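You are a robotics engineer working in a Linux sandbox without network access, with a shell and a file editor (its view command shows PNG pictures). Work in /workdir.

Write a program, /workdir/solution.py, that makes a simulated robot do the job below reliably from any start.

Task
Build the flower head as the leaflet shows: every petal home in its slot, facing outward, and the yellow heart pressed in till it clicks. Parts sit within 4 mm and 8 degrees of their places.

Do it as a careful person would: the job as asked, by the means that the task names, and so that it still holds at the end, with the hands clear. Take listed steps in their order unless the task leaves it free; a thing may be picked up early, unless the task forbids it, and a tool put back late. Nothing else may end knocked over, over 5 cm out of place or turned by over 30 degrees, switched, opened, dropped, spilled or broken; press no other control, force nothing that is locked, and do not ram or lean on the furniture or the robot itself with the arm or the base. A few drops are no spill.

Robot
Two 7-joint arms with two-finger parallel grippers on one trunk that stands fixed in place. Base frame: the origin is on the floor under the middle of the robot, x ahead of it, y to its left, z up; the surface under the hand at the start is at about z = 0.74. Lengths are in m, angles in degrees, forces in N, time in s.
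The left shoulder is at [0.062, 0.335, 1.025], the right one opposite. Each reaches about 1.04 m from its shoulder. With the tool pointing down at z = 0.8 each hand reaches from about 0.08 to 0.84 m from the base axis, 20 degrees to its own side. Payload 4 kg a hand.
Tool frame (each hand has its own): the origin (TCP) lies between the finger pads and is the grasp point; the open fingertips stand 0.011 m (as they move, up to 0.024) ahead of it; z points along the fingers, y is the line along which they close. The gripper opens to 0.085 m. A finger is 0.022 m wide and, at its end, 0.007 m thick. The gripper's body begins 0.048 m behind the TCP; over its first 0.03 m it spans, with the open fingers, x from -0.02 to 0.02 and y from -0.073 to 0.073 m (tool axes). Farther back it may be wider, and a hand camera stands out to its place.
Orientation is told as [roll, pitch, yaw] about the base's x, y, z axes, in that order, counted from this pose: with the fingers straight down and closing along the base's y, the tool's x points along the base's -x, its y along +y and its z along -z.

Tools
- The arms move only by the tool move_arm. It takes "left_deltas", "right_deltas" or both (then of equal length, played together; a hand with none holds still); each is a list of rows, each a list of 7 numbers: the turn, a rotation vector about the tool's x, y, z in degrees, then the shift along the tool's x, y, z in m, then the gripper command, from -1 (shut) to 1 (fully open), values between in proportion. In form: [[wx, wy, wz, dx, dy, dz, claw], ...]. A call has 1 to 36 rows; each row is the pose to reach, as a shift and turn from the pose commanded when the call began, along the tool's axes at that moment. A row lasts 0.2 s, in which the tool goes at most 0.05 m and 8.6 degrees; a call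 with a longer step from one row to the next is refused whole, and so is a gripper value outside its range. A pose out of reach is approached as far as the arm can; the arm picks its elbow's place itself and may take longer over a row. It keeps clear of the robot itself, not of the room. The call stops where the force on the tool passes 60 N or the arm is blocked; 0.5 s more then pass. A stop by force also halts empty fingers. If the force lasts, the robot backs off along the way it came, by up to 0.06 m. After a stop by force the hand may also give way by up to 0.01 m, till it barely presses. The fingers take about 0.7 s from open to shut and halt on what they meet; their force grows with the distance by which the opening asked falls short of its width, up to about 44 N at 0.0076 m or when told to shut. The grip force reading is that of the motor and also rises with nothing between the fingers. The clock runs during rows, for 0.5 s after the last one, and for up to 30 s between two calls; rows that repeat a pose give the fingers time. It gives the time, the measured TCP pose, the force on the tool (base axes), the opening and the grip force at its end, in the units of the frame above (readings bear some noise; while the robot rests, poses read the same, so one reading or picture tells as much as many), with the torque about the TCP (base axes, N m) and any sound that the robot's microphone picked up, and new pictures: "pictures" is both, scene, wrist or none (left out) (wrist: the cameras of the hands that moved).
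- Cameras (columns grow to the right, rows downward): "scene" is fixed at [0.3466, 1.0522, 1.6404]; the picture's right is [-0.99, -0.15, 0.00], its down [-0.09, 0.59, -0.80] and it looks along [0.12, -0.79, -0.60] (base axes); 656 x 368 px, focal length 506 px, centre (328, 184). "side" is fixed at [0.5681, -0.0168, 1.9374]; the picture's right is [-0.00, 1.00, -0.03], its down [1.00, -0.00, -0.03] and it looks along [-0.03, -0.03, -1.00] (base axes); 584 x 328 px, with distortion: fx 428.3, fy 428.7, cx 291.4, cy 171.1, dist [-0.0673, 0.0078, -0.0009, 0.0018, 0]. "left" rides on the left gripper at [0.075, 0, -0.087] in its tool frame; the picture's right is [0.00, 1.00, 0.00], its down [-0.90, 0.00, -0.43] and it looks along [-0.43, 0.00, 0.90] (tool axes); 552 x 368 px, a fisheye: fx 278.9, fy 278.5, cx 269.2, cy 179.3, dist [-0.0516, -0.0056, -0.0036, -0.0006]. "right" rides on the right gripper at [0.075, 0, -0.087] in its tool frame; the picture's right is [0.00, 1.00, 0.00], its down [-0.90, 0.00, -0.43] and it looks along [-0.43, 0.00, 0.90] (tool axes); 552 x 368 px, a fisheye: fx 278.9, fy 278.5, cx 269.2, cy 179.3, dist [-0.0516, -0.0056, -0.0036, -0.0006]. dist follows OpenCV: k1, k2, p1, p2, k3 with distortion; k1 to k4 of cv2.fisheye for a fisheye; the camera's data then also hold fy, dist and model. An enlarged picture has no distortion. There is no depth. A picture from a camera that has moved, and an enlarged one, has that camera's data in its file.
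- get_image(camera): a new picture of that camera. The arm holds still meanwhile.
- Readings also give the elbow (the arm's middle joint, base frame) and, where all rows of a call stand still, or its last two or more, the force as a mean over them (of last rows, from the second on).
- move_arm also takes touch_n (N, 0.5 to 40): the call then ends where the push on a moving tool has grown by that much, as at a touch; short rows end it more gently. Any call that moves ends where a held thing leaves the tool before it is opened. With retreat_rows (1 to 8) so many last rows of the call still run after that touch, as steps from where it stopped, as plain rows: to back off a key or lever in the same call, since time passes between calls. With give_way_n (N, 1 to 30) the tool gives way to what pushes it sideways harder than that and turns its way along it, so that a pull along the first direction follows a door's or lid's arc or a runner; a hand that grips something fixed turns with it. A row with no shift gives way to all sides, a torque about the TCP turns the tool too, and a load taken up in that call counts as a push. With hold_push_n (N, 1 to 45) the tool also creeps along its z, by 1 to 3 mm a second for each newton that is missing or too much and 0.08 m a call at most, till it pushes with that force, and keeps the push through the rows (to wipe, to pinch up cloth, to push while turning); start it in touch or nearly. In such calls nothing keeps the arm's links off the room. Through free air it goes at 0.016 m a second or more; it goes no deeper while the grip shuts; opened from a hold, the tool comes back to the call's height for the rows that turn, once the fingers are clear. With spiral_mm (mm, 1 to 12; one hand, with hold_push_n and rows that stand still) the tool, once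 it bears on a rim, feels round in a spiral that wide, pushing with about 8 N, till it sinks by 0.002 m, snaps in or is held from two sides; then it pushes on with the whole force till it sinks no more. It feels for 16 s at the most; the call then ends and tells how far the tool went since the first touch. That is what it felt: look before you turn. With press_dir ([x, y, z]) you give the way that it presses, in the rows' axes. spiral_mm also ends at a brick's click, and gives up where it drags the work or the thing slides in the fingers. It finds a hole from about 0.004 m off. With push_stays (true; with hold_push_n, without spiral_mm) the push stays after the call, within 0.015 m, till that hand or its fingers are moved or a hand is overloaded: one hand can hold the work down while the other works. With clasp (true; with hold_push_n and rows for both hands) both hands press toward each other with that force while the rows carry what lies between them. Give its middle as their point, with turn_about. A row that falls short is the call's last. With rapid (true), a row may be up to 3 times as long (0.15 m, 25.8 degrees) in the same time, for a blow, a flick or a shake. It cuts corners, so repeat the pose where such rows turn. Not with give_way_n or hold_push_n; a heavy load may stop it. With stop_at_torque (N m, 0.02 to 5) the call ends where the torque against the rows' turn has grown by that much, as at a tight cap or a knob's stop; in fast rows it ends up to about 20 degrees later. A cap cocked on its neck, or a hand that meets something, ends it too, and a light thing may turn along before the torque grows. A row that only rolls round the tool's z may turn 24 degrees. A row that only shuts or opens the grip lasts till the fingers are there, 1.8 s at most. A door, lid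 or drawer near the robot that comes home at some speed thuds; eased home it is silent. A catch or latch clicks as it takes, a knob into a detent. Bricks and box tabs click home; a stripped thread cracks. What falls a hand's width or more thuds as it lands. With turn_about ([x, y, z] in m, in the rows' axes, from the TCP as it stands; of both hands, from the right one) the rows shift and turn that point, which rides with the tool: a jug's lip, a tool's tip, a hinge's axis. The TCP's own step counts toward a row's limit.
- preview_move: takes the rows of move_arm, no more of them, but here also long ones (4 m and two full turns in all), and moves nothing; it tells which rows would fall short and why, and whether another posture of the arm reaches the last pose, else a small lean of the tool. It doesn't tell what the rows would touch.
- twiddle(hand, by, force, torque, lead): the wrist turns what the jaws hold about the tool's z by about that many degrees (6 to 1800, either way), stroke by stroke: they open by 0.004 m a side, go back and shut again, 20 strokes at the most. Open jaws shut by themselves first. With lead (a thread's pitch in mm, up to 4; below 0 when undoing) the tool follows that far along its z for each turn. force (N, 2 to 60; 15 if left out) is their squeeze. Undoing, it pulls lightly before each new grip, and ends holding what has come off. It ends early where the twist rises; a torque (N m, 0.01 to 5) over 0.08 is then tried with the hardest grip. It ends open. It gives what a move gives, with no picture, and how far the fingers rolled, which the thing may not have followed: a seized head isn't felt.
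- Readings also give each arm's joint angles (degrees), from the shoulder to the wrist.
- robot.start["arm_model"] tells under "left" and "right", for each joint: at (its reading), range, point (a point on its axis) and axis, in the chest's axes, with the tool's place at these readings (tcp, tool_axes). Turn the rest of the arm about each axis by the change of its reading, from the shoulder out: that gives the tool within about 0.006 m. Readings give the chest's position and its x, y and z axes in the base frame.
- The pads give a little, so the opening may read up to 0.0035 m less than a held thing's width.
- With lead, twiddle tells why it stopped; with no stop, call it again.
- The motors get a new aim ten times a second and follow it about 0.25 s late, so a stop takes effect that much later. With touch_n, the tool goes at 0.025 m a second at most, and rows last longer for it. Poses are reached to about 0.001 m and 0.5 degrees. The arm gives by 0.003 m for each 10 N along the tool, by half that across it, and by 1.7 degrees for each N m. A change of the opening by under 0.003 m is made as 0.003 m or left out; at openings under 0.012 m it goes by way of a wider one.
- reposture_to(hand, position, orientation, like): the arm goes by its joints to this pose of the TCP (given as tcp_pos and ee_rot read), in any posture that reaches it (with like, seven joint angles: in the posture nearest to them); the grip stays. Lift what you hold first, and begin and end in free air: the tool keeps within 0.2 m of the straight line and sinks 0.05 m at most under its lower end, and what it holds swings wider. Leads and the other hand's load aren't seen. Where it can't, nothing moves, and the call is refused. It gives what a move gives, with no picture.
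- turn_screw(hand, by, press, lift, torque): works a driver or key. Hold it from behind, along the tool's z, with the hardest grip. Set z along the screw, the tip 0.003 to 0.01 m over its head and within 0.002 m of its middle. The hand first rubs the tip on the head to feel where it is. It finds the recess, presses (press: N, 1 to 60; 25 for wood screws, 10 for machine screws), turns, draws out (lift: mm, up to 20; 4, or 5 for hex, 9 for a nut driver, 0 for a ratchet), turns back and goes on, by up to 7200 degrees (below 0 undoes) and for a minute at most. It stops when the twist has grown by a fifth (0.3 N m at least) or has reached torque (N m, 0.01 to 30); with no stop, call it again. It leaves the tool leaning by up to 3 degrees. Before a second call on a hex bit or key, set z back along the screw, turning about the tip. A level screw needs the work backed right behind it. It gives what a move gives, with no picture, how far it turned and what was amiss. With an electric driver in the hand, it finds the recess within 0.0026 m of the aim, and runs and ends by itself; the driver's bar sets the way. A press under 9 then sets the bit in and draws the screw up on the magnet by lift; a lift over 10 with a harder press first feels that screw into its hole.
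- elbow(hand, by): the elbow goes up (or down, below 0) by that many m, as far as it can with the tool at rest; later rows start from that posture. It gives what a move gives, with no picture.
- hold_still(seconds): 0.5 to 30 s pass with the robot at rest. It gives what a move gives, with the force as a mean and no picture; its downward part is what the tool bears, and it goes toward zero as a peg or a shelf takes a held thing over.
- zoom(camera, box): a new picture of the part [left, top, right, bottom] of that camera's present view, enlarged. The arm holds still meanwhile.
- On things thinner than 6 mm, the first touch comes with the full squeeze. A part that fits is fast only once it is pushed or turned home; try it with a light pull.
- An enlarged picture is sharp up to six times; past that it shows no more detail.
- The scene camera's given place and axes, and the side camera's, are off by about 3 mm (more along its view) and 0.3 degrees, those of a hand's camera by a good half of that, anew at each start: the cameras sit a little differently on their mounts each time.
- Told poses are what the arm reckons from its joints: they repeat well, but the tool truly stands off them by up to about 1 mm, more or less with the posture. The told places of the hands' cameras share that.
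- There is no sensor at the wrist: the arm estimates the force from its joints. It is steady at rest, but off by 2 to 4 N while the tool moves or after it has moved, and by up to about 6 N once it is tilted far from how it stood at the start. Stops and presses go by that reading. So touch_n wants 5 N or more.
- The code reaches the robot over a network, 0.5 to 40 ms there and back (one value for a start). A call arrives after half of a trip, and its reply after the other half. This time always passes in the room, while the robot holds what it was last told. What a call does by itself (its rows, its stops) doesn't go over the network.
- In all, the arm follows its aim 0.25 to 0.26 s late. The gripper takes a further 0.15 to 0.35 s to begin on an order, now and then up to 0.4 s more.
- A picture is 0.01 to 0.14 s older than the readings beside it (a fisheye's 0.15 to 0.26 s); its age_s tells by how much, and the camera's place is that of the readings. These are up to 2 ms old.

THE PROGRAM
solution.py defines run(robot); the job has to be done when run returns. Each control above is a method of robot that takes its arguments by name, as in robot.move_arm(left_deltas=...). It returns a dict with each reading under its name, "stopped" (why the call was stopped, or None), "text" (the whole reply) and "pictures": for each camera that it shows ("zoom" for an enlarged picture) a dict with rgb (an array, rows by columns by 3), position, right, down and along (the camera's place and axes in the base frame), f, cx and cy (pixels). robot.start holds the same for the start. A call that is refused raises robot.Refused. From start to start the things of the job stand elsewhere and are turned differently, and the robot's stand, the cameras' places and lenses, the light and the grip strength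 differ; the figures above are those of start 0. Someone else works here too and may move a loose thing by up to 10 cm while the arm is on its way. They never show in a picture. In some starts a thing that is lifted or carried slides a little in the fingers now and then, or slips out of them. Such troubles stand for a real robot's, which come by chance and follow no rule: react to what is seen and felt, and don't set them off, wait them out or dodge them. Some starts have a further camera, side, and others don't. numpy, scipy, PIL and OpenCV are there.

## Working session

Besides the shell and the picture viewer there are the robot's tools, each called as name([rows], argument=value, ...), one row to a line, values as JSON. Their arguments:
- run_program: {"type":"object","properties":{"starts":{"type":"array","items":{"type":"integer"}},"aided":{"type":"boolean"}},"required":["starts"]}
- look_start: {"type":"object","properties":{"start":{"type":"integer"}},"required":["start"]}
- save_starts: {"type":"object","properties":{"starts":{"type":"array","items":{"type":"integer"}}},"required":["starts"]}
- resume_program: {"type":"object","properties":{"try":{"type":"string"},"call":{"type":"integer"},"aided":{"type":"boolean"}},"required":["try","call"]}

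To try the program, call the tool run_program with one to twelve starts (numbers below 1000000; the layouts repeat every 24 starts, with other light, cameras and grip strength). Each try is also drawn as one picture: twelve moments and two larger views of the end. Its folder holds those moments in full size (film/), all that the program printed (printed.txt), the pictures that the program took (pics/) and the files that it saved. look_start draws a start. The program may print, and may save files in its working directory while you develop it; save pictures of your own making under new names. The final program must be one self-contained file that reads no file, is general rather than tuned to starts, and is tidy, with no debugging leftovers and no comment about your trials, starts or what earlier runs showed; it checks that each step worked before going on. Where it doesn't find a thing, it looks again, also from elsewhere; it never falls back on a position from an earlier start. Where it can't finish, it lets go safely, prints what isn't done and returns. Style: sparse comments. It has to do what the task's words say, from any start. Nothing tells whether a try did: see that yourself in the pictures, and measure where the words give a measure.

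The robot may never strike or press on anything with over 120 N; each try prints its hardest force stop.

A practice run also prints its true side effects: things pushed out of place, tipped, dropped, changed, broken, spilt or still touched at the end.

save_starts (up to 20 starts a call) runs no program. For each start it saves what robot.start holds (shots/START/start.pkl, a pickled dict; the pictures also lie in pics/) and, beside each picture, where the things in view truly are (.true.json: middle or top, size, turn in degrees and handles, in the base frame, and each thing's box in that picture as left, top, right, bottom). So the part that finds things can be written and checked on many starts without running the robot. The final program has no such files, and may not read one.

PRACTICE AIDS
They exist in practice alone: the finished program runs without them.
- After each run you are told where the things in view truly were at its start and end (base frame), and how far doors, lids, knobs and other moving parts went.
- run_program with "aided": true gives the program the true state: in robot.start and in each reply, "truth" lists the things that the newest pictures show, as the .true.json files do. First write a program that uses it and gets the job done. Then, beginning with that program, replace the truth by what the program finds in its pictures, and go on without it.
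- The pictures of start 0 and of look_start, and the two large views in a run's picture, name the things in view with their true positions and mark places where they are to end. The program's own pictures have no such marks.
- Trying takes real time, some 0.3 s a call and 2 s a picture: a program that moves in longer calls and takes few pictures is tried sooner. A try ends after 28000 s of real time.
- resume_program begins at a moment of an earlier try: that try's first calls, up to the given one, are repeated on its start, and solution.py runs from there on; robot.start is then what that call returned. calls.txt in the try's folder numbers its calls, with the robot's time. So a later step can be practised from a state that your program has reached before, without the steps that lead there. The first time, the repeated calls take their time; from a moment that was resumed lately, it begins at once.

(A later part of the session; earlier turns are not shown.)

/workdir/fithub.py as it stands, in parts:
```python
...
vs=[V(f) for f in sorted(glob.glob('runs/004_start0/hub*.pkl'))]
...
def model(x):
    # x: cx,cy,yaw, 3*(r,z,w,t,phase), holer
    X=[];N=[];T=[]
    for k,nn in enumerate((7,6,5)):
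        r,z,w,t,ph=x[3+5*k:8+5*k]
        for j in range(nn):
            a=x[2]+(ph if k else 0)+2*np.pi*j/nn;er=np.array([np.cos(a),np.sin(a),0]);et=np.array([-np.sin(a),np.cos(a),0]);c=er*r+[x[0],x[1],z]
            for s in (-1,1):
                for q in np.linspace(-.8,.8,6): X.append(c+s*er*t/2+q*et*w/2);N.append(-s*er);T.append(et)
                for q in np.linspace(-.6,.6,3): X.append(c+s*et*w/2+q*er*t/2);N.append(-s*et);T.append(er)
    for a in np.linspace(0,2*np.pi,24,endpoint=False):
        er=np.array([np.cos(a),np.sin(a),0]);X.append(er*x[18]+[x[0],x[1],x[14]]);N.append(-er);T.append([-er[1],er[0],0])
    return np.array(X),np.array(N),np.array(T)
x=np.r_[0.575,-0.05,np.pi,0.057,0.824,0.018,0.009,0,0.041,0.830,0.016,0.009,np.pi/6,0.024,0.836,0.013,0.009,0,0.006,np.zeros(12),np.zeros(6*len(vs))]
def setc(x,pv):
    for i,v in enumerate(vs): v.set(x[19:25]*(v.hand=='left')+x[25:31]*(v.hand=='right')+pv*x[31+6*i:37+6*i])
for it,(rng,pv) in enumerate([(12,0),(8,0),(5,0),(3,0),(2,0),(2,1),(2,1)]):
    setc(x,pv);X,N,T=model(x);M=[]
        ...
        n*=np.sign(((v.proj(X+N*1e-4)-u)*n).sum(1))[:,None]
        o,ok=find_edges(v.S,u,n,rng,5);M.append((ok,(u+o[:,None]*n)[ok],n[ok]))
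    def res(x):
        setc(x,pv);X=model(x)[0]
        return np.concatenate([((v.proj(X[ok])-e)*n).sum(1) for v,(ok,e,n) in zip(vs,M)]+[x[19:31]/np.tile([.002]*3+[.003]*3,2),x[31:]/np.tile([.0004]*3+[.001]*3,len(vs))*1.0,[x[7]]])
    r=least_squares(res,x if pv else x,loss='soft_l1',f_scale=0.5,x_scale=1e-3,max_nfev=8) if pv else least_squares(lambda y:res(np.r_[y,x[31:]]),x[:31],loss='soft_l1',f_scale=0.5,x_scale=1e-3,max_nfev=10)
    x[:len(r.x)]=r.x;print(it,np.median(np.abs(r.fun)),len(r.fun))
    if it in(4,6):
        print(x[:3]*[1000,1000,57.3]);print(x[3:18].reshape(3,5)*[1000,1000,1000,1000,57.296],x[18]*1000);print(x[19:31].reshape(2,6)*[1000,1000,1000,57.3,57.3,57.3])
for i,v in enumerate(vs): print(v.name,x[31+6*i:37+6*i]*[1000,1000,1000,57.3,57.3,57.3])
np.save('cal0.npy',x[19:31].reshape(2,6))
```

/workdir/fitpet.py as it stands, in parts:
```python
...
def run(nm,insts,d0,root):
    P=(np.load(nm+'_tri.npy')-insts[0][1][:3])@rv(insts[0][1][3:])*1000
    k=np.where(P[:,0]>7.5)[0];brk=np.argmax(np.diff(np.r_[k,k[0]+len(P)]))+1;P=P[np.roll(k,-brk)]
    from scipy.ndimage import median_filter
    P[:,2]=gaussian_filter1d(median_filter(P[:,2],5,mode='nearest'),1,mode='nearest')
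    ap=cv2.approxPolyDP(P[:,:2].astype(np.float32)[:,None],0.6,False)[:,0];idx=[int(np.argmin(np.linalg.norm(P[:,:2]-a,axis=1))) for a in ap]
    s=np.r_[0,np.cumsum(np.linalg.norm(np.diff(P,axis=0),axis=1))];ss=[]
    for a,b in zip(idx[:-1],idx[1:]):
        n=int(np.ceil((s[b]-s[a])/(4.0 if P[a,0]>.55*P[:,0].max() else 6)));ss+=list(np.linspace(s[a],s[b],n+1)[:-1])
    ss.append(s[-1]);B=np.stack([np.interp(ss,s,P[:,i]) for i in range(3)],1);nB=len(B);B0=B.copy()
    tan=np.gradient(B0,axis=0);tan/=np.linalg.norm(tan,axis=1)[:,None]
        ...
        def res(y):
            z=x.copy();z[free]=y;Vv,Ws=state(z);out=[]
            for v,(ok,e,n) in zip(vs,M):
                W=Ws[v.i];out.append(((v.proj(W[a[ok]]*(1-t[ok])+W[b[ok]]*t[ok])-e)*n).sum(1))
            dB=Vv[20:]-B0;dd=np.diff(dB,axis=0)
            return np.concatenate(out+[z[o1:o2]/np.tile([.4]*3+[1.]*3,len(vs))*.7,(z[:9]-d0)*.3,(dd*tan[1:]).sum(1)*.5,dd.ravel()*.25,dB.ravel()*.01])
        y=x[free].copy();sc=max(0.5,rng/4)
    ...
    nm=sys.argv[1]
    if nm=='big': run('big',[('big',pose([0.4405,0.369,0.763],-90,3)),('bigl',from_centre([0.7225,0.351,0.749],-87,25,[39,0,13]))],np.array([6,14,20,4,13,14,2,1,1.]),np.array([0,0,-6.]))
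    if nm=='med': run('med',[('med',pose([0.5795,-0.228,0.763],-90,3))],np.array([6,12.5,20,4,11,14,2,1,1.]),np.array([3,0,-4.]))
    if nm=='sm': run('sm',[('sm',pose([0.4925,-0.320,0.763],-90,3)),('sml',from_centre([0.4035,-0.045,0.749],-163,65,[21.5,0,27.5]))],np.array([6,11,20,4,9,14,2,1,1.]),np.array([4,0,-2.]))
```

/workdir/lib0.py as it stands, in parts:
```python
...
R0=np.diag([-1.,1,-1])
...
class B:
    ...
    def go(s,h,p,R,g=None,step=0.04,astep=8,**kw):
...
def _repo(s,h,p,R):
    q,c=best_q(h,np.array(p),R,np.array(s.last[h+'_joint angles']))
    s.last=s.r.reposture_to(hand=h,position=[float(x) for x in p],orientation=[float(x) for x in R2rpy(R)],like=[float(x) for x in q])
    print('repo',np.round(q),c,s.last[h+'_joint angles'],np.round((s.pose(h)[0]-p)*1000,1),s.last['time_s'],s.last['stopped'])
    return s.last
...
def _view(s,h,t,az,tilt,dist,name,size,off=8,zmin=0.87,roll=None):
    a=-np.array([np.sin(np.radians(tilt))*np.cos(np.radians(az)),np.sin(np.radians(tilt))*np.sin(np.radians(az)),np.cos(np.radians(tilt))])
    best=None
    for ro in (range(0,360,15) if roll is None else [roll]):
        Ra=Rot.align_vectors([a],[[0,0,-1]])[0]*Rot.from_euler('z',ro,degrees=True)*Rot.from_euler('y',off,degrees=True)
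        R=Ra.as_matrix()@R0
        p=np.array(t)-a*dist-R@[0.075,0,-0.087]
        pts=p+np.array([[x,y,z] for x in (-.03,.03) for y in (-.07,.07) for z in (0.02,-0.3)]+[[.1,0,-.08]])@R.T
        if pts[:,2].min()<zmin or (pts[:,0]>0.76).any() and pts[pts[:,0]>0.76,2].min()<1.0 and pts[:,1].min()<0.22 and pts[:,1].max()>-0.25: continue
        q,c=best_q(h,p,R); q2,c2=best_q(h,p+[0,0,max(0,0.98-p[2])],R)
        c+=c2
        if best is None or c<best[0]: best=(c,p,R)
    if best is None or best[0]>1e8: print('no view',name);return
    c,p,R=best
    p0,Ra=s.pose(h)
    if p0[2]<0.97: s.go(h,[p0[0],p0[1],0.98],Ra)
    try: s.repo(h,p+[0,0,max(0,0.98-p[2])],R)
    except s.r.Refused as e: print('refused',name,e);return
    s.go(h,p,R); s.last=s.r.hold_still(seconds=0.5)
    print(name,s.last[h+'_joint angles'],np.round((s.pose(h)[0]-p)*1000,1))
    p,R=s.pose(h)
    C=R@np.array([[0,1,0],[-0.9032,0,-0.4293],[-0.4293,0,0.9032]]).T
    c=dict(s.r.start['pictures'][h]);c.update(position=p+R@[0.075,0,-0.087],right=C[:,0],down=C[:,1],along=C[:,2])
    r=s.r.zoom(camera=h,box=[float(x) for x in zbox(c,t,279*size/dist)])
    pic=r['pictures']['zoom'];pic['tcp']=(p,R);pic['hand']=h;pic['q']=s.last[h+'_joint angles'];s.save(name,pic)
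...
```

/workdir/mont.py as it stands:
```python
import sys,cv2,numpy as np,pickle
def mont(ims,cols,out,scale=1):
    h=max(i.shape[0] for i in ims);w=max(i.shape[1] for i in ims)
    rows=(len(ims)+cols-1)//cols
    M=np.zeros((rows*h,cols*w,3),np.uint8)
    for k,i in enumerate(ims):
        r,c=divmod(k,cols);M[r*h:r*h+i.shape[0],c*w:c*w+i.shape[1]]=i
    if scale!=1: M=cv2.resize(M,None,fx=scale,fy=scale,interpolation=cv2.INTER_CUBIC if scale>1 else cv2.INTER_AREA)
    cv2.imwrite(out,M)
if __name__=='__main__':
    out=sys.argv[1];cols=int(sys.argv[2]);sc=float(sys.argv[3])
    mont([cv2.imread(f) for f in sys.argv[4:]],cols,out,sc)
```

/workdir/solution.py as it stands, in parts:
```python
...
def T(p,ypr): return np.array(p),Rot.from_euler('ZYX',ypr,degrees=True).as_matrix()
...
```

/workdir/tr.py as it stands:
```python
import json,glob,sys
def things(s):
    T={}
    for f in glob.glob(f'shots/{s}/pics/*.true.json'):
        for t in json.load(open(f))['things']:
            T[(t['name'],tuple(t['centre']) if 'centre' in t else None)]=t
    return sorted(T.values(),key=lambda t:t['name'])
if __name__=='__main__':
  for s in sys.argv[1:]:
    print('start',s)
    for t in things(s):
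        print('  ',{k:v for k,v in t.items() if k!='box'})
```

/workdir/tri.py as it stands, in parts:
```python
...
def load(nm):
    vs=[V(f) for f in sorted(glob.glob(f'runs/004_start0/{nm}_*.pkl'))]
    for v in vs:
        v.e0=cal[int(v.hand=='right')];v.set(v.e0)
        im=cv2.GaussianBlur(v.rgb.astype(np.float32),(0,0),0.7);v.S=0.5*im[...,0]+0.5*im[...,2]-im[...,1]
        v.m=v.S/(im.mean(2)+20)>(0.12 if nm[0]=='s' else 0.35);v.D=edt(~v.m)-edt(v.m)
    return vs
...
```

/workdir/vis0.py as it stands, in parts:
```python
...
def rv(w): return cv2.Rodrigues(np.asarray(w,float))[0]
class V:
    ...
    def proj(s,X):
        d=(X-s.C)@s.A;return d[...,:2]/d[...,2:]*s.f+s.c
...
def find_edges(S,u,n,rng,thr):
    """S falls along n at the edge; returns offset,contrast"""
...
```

```bash
cd /workdir; head -22 runs/006_start0/printed.txt | cut -c1-330
```

```text
repo [  28.   20.   93.  103.  -21.   79. -111.] 2.1746254782981973 [33.0, 19.1, 98.7, 104.4, -19.4, 79.1, -110.1] [ 0.   0.  -0.3] 13.2 None
repo [ 27.  20.  40. 107. -12.  58. -72.] 1.462289300528468 [27.2, 18.7, 41.0, 107.8, -11.3, 57.8, -72.2] [ 0.  -0.2  0.2] 24.6 None
repo 24.6 0.9479 [ 0.  -0.2  0.2] [-0.   0.   0.1] [0.1, -0.1, -0.3] 0.0851 None []
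pre 25.9 0.8577 [-0.2 -0.1 -0. ] [0.1 0.2 0.1] [-1.7, 0.5, -0.4] 0.0296 None []
hold 27.4 0.8573 [ 0.1  0.1 -0.4] [0.1 0.2 0. ] [-1.3, 0.8, -1.0] 0.0296 None []
at 28.7 0.7976 [-0.2 -0.  -0.1] [0.1 0.2 0. ] [-1.1, 0.4, -0.6] 0.0296 None []
corr 29.4 0.7979 [-0. -0.  0.] [0.1 0.2 0. ] [-1.1, 0.3, -0.9] 0.0296 None []
  err [ 0.1 -0.   0.2]
corr 30.1 0.7979 [ 0.1 -0.   0.2] [0.1 0.2 0. ] [-1.0, 0.5, -0.8] 0.0296 None []
  err [ 0.1 -0.   0.2]
corr 30.9 0.7978 [ 0.3 -0.   0.2] [0.1 0.2 0. ] [-1.2, 0.5, -0.7] 0.0296 None []
  err [ 0.1 -0.   0.1]
closed 32.2 0.7981 [0.5 0.6 0.5] [0.2 0.1 0. ] [-1.1, 2.0, 0.3] 0.0129 None []
lifted 33.9 0.948 [ 0.1 -0.5  0.3] [0.1 0.1 0. ] [-0.6, 0.9, -0.2] 0.0129 None []
repo [32. 47.  0. 48. -0. 85. 71.] 0.7173197764757717 [31.2, 46.9, -1.6, 48.1, 1.2, 85.1, 70.3] [ 0.2 -0.3 -0.4] 41.8 None
repo 41.8 0.9761 [ 0.2 -0.3 -0.4] [ 0.1 -0.   0.2] [-0.2, 1.5, -0.7] 0.0129 None []
over 43.5 0.8805 [ 0.4 -0.   0. ] [ 0.1 -0.1  0.2] [-1.5, 1.1, -1.1] 0.0129 None []
in 45.5 0.857 [-0.  -0.4  0.5] [-0.1 -0.1  0.2] [-0.1, -1.6, -0.4] 0.0129 None []
in2 46.4 0.8568 [ 0.1 -0.4  3.3] [-0.  -0.1  0.2] [-1.4, -0.4, 3.7] 0.0129 None []
hold 47.9 0.8568 [ 0.2 -0.4  3.3] [-0.  -0.1  0.2] [-1.2, -0.5, 3.7] 0.0129 None []
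in3 49.0 0.8568 [ 0.3 -0.4  8.3] [-0.  -0.2  0.2] [-3.0, 0.0, 10.5] 0.0129 None []
hold 50.5 0.8568 [ 0.5 -0.4  8.3] [-0.  -0.2  0.2] [-2.7, -0.3, 10.5] 0.0129 None []
```

```bash
cd /workdir; export OMP_NUM_THREADS=1 OPENBLAS_NUM_THREADS=1; python3 - <<'E'
s=open('fithub.py').read()
s=s.replace("    return np.array(X),np.array(N),np.array(T)","""    for a in np.linspace(0,2*np.pi,120,endpoint=False):
        er=np.array([np.cos(a),np.sin(a),0]);X.append(er*0.067+[x[0],x[1],x[4]-0.0005]);N.append(er);T.append([-er[1],er[0],0])
    return np.array(X),np.array(N),np.array(T)""")
s=s.replace("o,ok=find_edges(v.S,u,n,rng,5);","o,ok=find_edges(v.S,u,n,rng,5);ok[-120:]&=((v.C-X[-120:])*N[-120:]).sum(1)<-0.02;")
s=s.replace("(2,1),(2,1)]","(2,1),(2,1),(2,1),(2,1)]").replace("it in(4,6)","it in(8,)").replace("x_scale=1e-3,max_nfev=8","x_scale=1e-3,max_nfev=15")
s=s.replace("for i,v in enumerate(vs): print(v.name","for i,v in enumerate(vs[:0]): print(v.name")
open('fithub2.py','w').write(s)
E
python3 fithub2.py | tail -8
python3 - <<'E'
import sys;sys.path.insert(0,'/workdir')
s=open('/workdir/fitpet.py').read()
s=s.replace("(z[:9]-d0)*.3","(z[:9]-d0)*[.3,.3,100,100,100,100,100,100,100]")
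s=s.replace("[6,14,20,4,13,14,2,1,1.]","[6,12.6,19.9,5,14,16,3,1.2,1.3]").replace("[6,12.5,20,4,11,14,2,1,1.]","[6,12.6,19.9,5,12,16,3,1.2,1.3]").replace("[6,11,20,4,9,14,2,1,1.]","[6,12.6,19.9,5,10,16,3,1.2,1.3]").replace(",0.763]",",0.7652]").replace("[39,0,13]","[39,0,11]").replace("27.5]","25.5]").replace("P[:,0]>7.5","P[:,0]>6.5")
s=s.replace("    ims=[]\n","""    tip=Vv[20:][np.argmin(np.abs(Vv[20:,1])+100*(Vv[20:,0]<20))];best=[]
    for v in vs:
        g=cv2.GaussianBlur(v.rgb.astype(np.float32).sum(2),(0,0),1);v.rg=cv2.GaussianBlur(np.abs(g-cv2.GaussianBlur(g,(0,0),3)).clip(0,12),(0,0),1.5)
    tt=np.linspace(.1,.85,30)[:,None]
    for z0 in np.arange(6,16,.5):
        r0=np.array([3,0,z0]);c=tip-r0;nn=np.array([-c[2],0,c[0]])/np.linalg.norm(c)
        for b1 in np.arange(-3,12,.25):
          for b2 in np.arange(-3,3,.5):
            Q=(r0+tt*c+nn*4*tt*(1-tt)*(b1+b2*(tt-.5)))*[1,0,1];sc=0
            for v in vs:
                if v.name.split('_')[1] not in('45','135','90','top'): continue
                u=v.proj(Q/1000@rv(x[12+6*v.i:15+6*v.i]/1000).T+x[9+6*v.i:12+6*v.i]/1000);sc+=map_coordinates(v.rg,u.T[::-1],order=1).mean()
            best.append((sc,z0,b1,b2))
    sc,z0,b1,b2=max(best);r0=np.array([3,0,z0]);c=tip-r0;nn=np.array([-c[2],0,c[0]])/np.linalg.norm(c);tt=np.array([0,.25,.5,.75])[:,None];rib=(r0+tt*c+nn*4*tt*(1-tt)*(b1+b2*(tt-.5)))*[1,0,1];print(' rib',z0,b1,b2,rib[:,[0,2]].ravel(),Vv[20],Vv[-1])
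    ims=[]
""").replace("x=x),","x=x,rib=rib),")
open('/workdir/fitpet2.py','w').write(s)
E
python3 fitpet2.py big & python3 fitpet2.py sm; python3 fitpet2.py med; wait
```

```text
7 0.09985147785322285 6054
8 0.09923593141816406 6054
[574.431 -50.227 180.04 ]
[[ 58.333 824.601  16.692   7.605   0.   ]
 [ 41.236 830.614  14.692   7.628  30.001]
 [ 24.135 836.669  12.68    7.644  -0.002]] 6.102764173007503
[[-1.433  1.554 -1.701  0.025 -0.065  0.016]
 [ 0.466  0.84  -2.182  0.056  0.088 -0.076]]
big 65 2852 med res 0.12310586008699774 dims [ 6.166 12.687 19.901  5.    14.    16.001  3.     1.199  1.3  ]
 bbox [ -3.083 -45.234 -16.001] [80.639 44.868 37.497] [83.722 90.103 53.498]
 pose [440.786 369.679 764.998] [-89.608   2.562   0.164]
 pose [719.718 390.1   754.587] [-86.897  25.217   0.254]
 rib 6.0 6.0 2.5 [ 3.     6.    21.133 16.303 39.92  24.649 59.656 30.149] [ 6.947 -3.821  8.218] [6.948 3.648 8.176]
sm 45 2512 med res 0.10489792240695575 dims [ 6.11  12.923 19.902  5.004 10.005 16.002  3.     1.199  1.299]
 bbox [ -3.055 -30.236 -16.002] [45.267 29.983 67.513] [48.321 60.22  83.515]
 pose [ 492.505 -320.147  765.359] [-89.602   2.852  -0.036]
 pose [434.033 -35.125 757.173] [-161.946   65.074    0.715]
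 rib 7.5 2.75 1.5 [ 3.     7.5   12.111 23.497 21.887 39.024 32.785 53.76 ] [ 6.599 -5.042 16.643] [ 6.845  5.21  17.094]
med 58 1029 med res 0.1018662232564428 dims [ 6.066 12.847 19.9    5.    12.001 16.     3.     1.2    1.3  ]
 bbox [ -3.033 -39.449 -16.   ] [67.238 39.793 54.727] [70.271 79.241 70.727]
 pose [ 579.449 -228.478  765.543] [-90.077   1.711   0.11 ]
 rib 14.0 3.25 2.5 [ 3.    14.    18.015 25.724 33.394 36.865 49.636 46.629] [ 4.839 -3.557 11.898] [ 5.765  3.93  13.249]
```

```bash
cd /workdir; cat > solution.py <<'E'
import sys; sys.path.insert(0,'/workdir')
from lib0 import *
def run(robot):
    b=B(robot)
    P,R=np.array([0.5794,-0.2285,0.7654]),Rot.from_euler('ZYX',[-90,3,0],degrees=True).as_matrix()
    b.repo('left',[0.3,0.55,1.05],R0)
    Rt=R@R0;p=P+R@[0,0,0.010]+Rt@[0.006,0,-0.0235]
    b.repo('right',p+[0,0,0.15],Rt);b.go('right',p+[0,0,.06],Rt,g=-0.3);b.go('right',p,Rt,step=0.02);b.go('right',p,Rt,g=-1);b.go('right',p+[0,0,.15],Rt)
    P,R=np.array([0.45,0.06,0.749+0.0165]),Rot.from_euler('ZYX',[-90,30,0],degrees=True).as_matrix()
    Rt=R@R0;p=P+R@[0,0,0.010]+Rt@[0.006,0,-0.0235]
    b.repo('right',p+[0,0,0.2],Rt);b.go('right',p+[0,0,.03],Rt);b.go('right',p,Rt,step=0.005,touch_n=6);b.go('right',p,Rt,g=-0.3);b.go('right',p-Rt[:,2]*.05,Rt);b.go('right',p+[0,0,.2],Rt,g=1)
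    b.repo('right',[0.3,-0.55,1.05],R0)
    t=[0.45,0.025,0.765]
    b.view('left',t,0,0.01,0.22,f'medl_top',0.13,zmin=0.85)
    for az in range(30,360,30): b.view('left',t,az,45 if az%60 else 55,0.26,f'medl_{az}',0.12,zmin=0.85)
    import builtins
E
sed -i "s/    print('repo'/    0 and print('repo'/; s/    print(name,s.last/    0 and print(name,s.last/" lib0.py
```

```text
(no output)
```

run_program(starts=[0])

```text
start 0: the program ran to its end; ended at 121 s after 52 calls; force stops 0; side effects: none; picture: runs/007_start0/film.png
truly, at the start (base frame, m): flower hub middle [0.575, -0.05, 0.792], turned -90.0 degrees; large flower petal middle [0.441, 0.33, 0.774], turned -90.0 degrees; large flower petal middle [0.554, 0.33, 0.774], turned -90.0 degrees; large flower petal middle [0.723, 0.351, 0.749], turned -87.0 degrees; large flower petal middle [0.441, 0.236, 0.774], turned -90.0 degrees; large flower petal middle [0.554, 0.236, 0.774], turned -90.0 degrees; large flower petal middle [0.667, 0.236, 0.774], turned -90.0 degrees; large flower petal middle [0.668, 0.142, 0.774], turned -90.0 degrees; medium flower petal middle [0.58, -0.261, 0.783], turned -90.0 degrees; medium flower petal middle [0.58, -0.35, 0.783], turned -90.0 degrees; medium flower petal middle [0.58, -0.439, 0.783], turned -90.0 degrees; medium flower petal middle [0.68, -0.261, 0.783], turned -90.0 degrees; medium flower petal middle [0.68, -0.35, 0.783], turned -90.0 degrees; medium flower petal middle [0.68, -0.439, 0.783], turned -90.0 degrees; small flower petal middle [0.404, -0.045, 0.749], turned -163.0 degrees; small flower petal middle [0.493, -0.343, 0.79], turned -90.0 degrees
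truly, at the end (base frame, m): flower hub middle [0.575, -0.05, 0.792], turned -90.0 degrees; large flower petal middle [0.441, 0.33, 0.774], turned -90.0 degrees; large flower petal middle [0.554, 0.33, 0.774], turned -90.0 degrees; large flower petal middle [0.723, 0.351, 0.749], turned -87.0 degrees; large flower petal middle [0.441, 0.236, 0.774], turned -90.0 degrees; large flower petal middle [0.554, 0.236, 0.774], turned -90.0 degrees; large flower petal middle [0.667, 0.236, 0.774], turned -90.0 degrees; large flower petal middle [0.667, 0.142, 0.774], turned -90.0 degrees; medium flower petal middle [0.451, 0.021, 0.751], turned -89.0 degrees; medium flower petal middle [0.58, -0.35, 0.783], turned -90.0 degrees; medium flower petal middle [0.58, -0.439, 0.783], turned -90.0 degrees; medium flower petal middle [0.68, -0.261, 0.783], turned -90.0 degrees; medium flower petal middle [0.68, -0.35, 0.783], turned -90.0 degrees; medium flower petal middle [0.68, -0.439, 0.783], turned -90.0 degrees; small flower petal middle [0.404, -0.046, 0.749], turned -163.0 degrees; small flower petal middle [0.493, -0.343, 0.79], turned -90.0 degrees
no view medl_120
no view medl_270
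no view medl_300
no view medl_330
```

```bash
cd /workdir; cp runs/007_start0/medl_*.pkl runs/004_start0/; python3 mont.py v/a.png 4 0.5 runs/007_start0/medl_*.png
```

```text
(no output)
```

View /workdir/v/a.png

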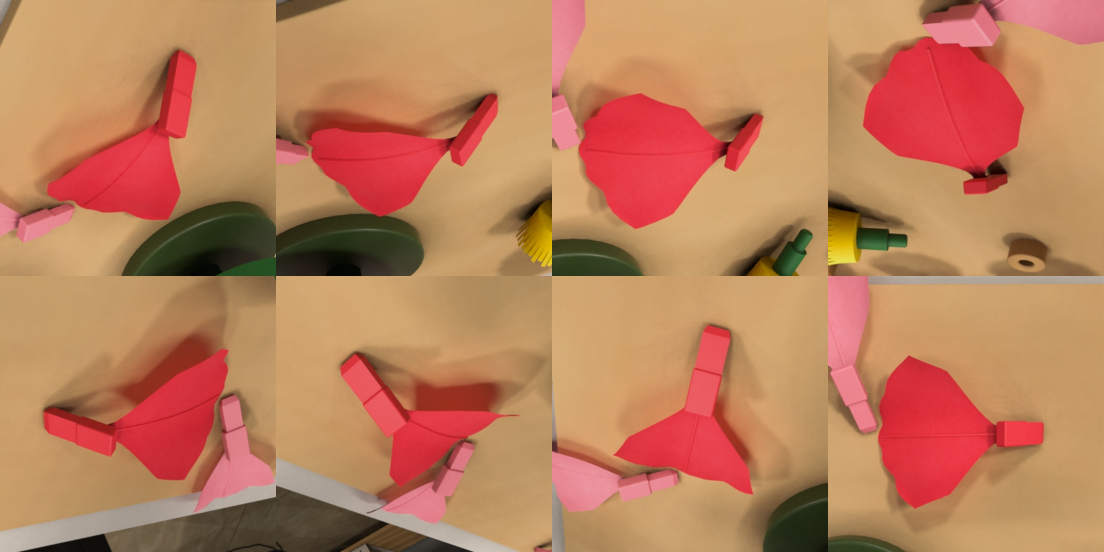

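```bash
cd /workdir; export OMP_NUM_THREADS=1 OPENBLAS_NUM_THREADS=1; sed -i 's/,\[x\[7\]\]\])/,[x[7],(x[3]-.058)*1e7,(x[8]-.041)*1e7,(x[13]-.024)*1e7]])/; s/loss=.soft_l1.,f_scale=0.5,x_scale=1e-3,max_nfev=15/loss="soft_l1",f_scale=0.5,x_scale=1e-3,max_nfev=20/; s/0.057,0.824/0.058,0.824/' fithub.py; sed -i 's/(2,1),(2,1)\]/(2,1),(2,1),(2,1)]/; s/it in(4,6)/it in(7,)/; s/^for i,v in enumerate(vs): print(v.name/for i,v in enumerate(vs[:0]): print(v.name/' fithub.py; python3 fithub.py | tail -6
sed -i "s/run('med',\[('med',pose(\[0.5795,-0.228,0.7652\],-90,3))\]/run('med',[('med',pose([0.5795,-0.228,0.7652],-90,3)),('medl',from_centre([0.4505,0.021,0.751],-89,42,[32,0,20]))]/" fitpet2.py;  sed -i "s/not in('45','135','90','top')/not in('45','135','top','180','210','150')/" fitpet2.py
python3 fitpet2.py big & python3 fitpet2.py sm; python3 fitpet2.py med; wait
python3 - <<'E'
import pickle,numpy as np
out=''
for nm in('big','med','sm'):
    m=pickle.load(open(f'/workdir/model_{nm}.pkl','rb'));B=np.round(m['B']*10).astype(int)
    print(nm,len(B),np.round(m['rib'][:,[0,2]]*10).astype(int).ravel().tolist())
E
```

```text
[574.238 -50.129 179.999]
[[ 58.    824.517  16.597   7.561  -0.   ]
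 [ 41.    830.475  14.61    7.586  30.001]
 [ 24.    836.498  12.608   7.601  -0.002]] 6.068451391398845
[[-1.282  1.039 -0.198 -0.006 -0.078  0.049]
 [ 0.516  0.534 -0.698  0.088  0.069 -0.039]]
big 65 2841 med res 0.11703549508355121 dims [ 6.109 12.62  19.9    4.999 13.998 16.     3.     1.2    1.301]
 bbox [ -3.055 -44.884 -16.   ] [80.199 44.695 37.239] [83.254 89.579 53.239]
 pose [440.822 369.439 764.954] [-89.741   2.467   0.193]
 pose [719.863 389.913 754.476] [-87.038  25.151   0.261]
 rib 6.0 6.0 2.5 [ 3.     6.    21.028 16.242 39.707 24.526 59.332 29.964] [ 6.877 -3.785  8.194] [6.866 3.623 8.144]
sm 45 2500 med res 0.10581542751894923 dims [ 6.039 12.87  19.901  5.004 10.005 16.001  3.     1.2    1.3  ]
 bbox [ -3.02  -30.075 -16.001] [45.042 29.795 67.038] [48.062 59.87  83.039]
 pose [ 492.513 -320.319  765.538] [-89.593   2.781  -0.035]
 pose [433.904 -35.227 757.092] [-161.844   65.047    0.855]
 rib 7.0 3.0 0.5 [ 3.     7.    11.745 23.216 21.565 38.677 32.613 53.277] [ 6.544 -4.984 16.443] [ 6.719  5.015 16.676]
med 58 3065 med res 0.10922885066126516 dims [ 6.112 12.727 19.899  5.002 12.005 15.999  3.     1.2    1.301]
 bbox [ -3.056 -39.479 -15.999] [66.442 39.371 55.151] [69.498 78.85  71.151]
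 pose [ 579.57  -228.558  765.383] [-89.744   2.301   0.131]
 pose [449.671  57.141 760.727] [-88.541  46.991   0.283]
 rib 12.0 4.25 2.0 [ 3.    12.    17.292 24.992 32.351 36.842 48.595 46.929] [ 4.443 -3.313 12.434] [ 5.811  3.515 13.32 ]
big 65 [30, 60, 210, 162, 397, 245, 593, 300]
med 58 [30, 120, 173, 250, 324, 368, 486, 469]
sm 45 [30, 70, 117, 232, 216, 387, 326, 533]
```

```bash
cd /workdir; python3 - <<'E'
from tr import things
import numpy as np
for s in range(12):
    T=things(s);L=np.array([t['centre'] for t in T if t['name'][0]=='l' and t['tilt']<5]);M=np.array([t['centre'] for t in T if t['name'][0]=='m' and t['tilt']<5])
    o=np.array([M[:,0].min()-0.58,M[:,1].max()+0.261])
    print(s,'board off',o.round(3),'chk',(L[:,0].max()-o[0]).round(3),(L[:,1].min()-o[1]).round(3),[(t['name'][:2],*t['centre'],int(t['yaw']),t['tilt']) for t in T if t['tilt']>5 or t['name'][0] in 'fy'],[(t['centre'][:2]-o).round(3).tolist() for t in T if t['name'][0]=='s' and t['tilt']<5])
E
```

```text
0 board off [0. 0.] chk 0.668 0.142 [('fl', 0.575, -0.05, 0.792, -90, 0), ('la', 0.723, 0.351, 0.749, -87, 25), ('sm', 0.404, -0.045, 0.749, -163, 65)] [[0.493, -0.343]]
1 board off [-0.095  0.101] chk 0.668 0.142 [('fl', 0.468, 0.085, 0.792, -167, 0), ('la', 0.338, 0.51, 0.745, 5, 33), ('me', 0.788, -0.277, 0.742, -32, 47), ('sm', 0.275, -0.394, 0.747, -101, 67), ('sm', 0.267, -0.122, 0.747, -119, 67)] []
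2 board off [-0.095  0.051] chk 0.668 0.142 [('fl', 0.402, 0.077, 0.792, 55, 0), ('la', 0.744, 0.291, 0.744, -8, 31), ('me', 0.311, -0.098, 0.747, -22, 42), ('sm', 0.419, -0.134, 0.751, -163, 62), ('sm', 0.278, -0.241, 0.747, 131, 67)] []
3 board off [0.105 0.001] chk 0.668 0.142 [('fl', 0.594, 0.0, 0.792, 134, 0), ('la', 0.502, 0.409, 0.744, 171, 31), ('la', 0.769, 0.379, 0.754, -149, 20), ('me', 0.584, -0.548, 0.742, -96, 47), ('sm', 0.723, -0.495, 0.747, -32, 67)] [[0.493, -0.263]]
4 board off [0.055 0.001] chk 0.668 0.142 [('fl', 0.466, -0.062, 0.792, -131, 0), ('la', 0.481, 0.363, 0.758, -103, 13), ('la', 0.872, 0.264, 0.744, 57, 31), ('sm', 0.567, -0.279, 0.751, -26, 62), ('sm', 0.634, -0.14, 0.751, 64, 62)] []
5 board off [-0.065  0.047] chk 0.678 0.141 [('fl', 0.482, 0.039, 0.792, -17, 0), ('la', 0.69, 0.406, 0.744, -61, 31), ('sm', 0.347, -0.093, 0.749, -177, 65), ('sm', 0.409, -0.485, 0.747, -95, 67)] []
6 board off [-0.045  0.151] chk 0.668 0.236 [('fl', 0.483, 0.104, 0.792, -134, 0), ('la', 0.785, 0.373, 0.744, -3, 31), ('me', 0.753, -0.255, 0.742, -97, 47), ('sm', 0.33, -0.319, 0.747, -101, 67)] [[0.493, -0.263]]
7 board off [0.005 0.051] chk 0.668 0.142 [('fl', 0.584, 0.031, 0.792, 29, 0), ('la', 0.419, 0.408, 0.75, -97, 29), ('sm', 0.397, -0.185, 0.749, -80, 70), ('sm', 0.532, -0.171, 0.759, -4, 52)] []
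8 board off [0.05  0.105] chk 0.673 0.142 [('fl', 0.522, -0.005, 0.792, -15, 0), ('me', 0.778, -0.359, 0.743, 63, 48)] [[0.494, -0.262], [0.493, -0.342]]
9 board off [-0.095  0.15 ] chk 0.668 0.143 [('fl', 0.455, 0.149, 0.792, -99, 0), ('la', 0.769, 0.386, 0.744, -60, 31), ('me', 0.655, -0.293, 0.742, 87, 48), ('sm', 0.281, 0.171, 0.747, 123, 67), ('sm', 0.319, -0.358, 0.747, -99, 67)] []
10 board off [0.055 0.1  ] chk 0.668 0.143 [('fl', 0.63, 0.05, 0.792, -90, 0), ('sm', 0.631, 0.206, 0.751, 45, 62), ('sm', 0.409, -0.248, 0.764, -99, 90)] []
11 board off [-0.045  0.051] chk 0.668 0.142 [('fl', 0.418, 0.061, 0.792, -82, 0), ('la', 0.387, 0.448, 0.748, -19, 39), ('sm', 0.371, -0.07, 0.751, 75, 62), ('sm', 0.481, -0.242, 0.755, -48, 64)] []
```

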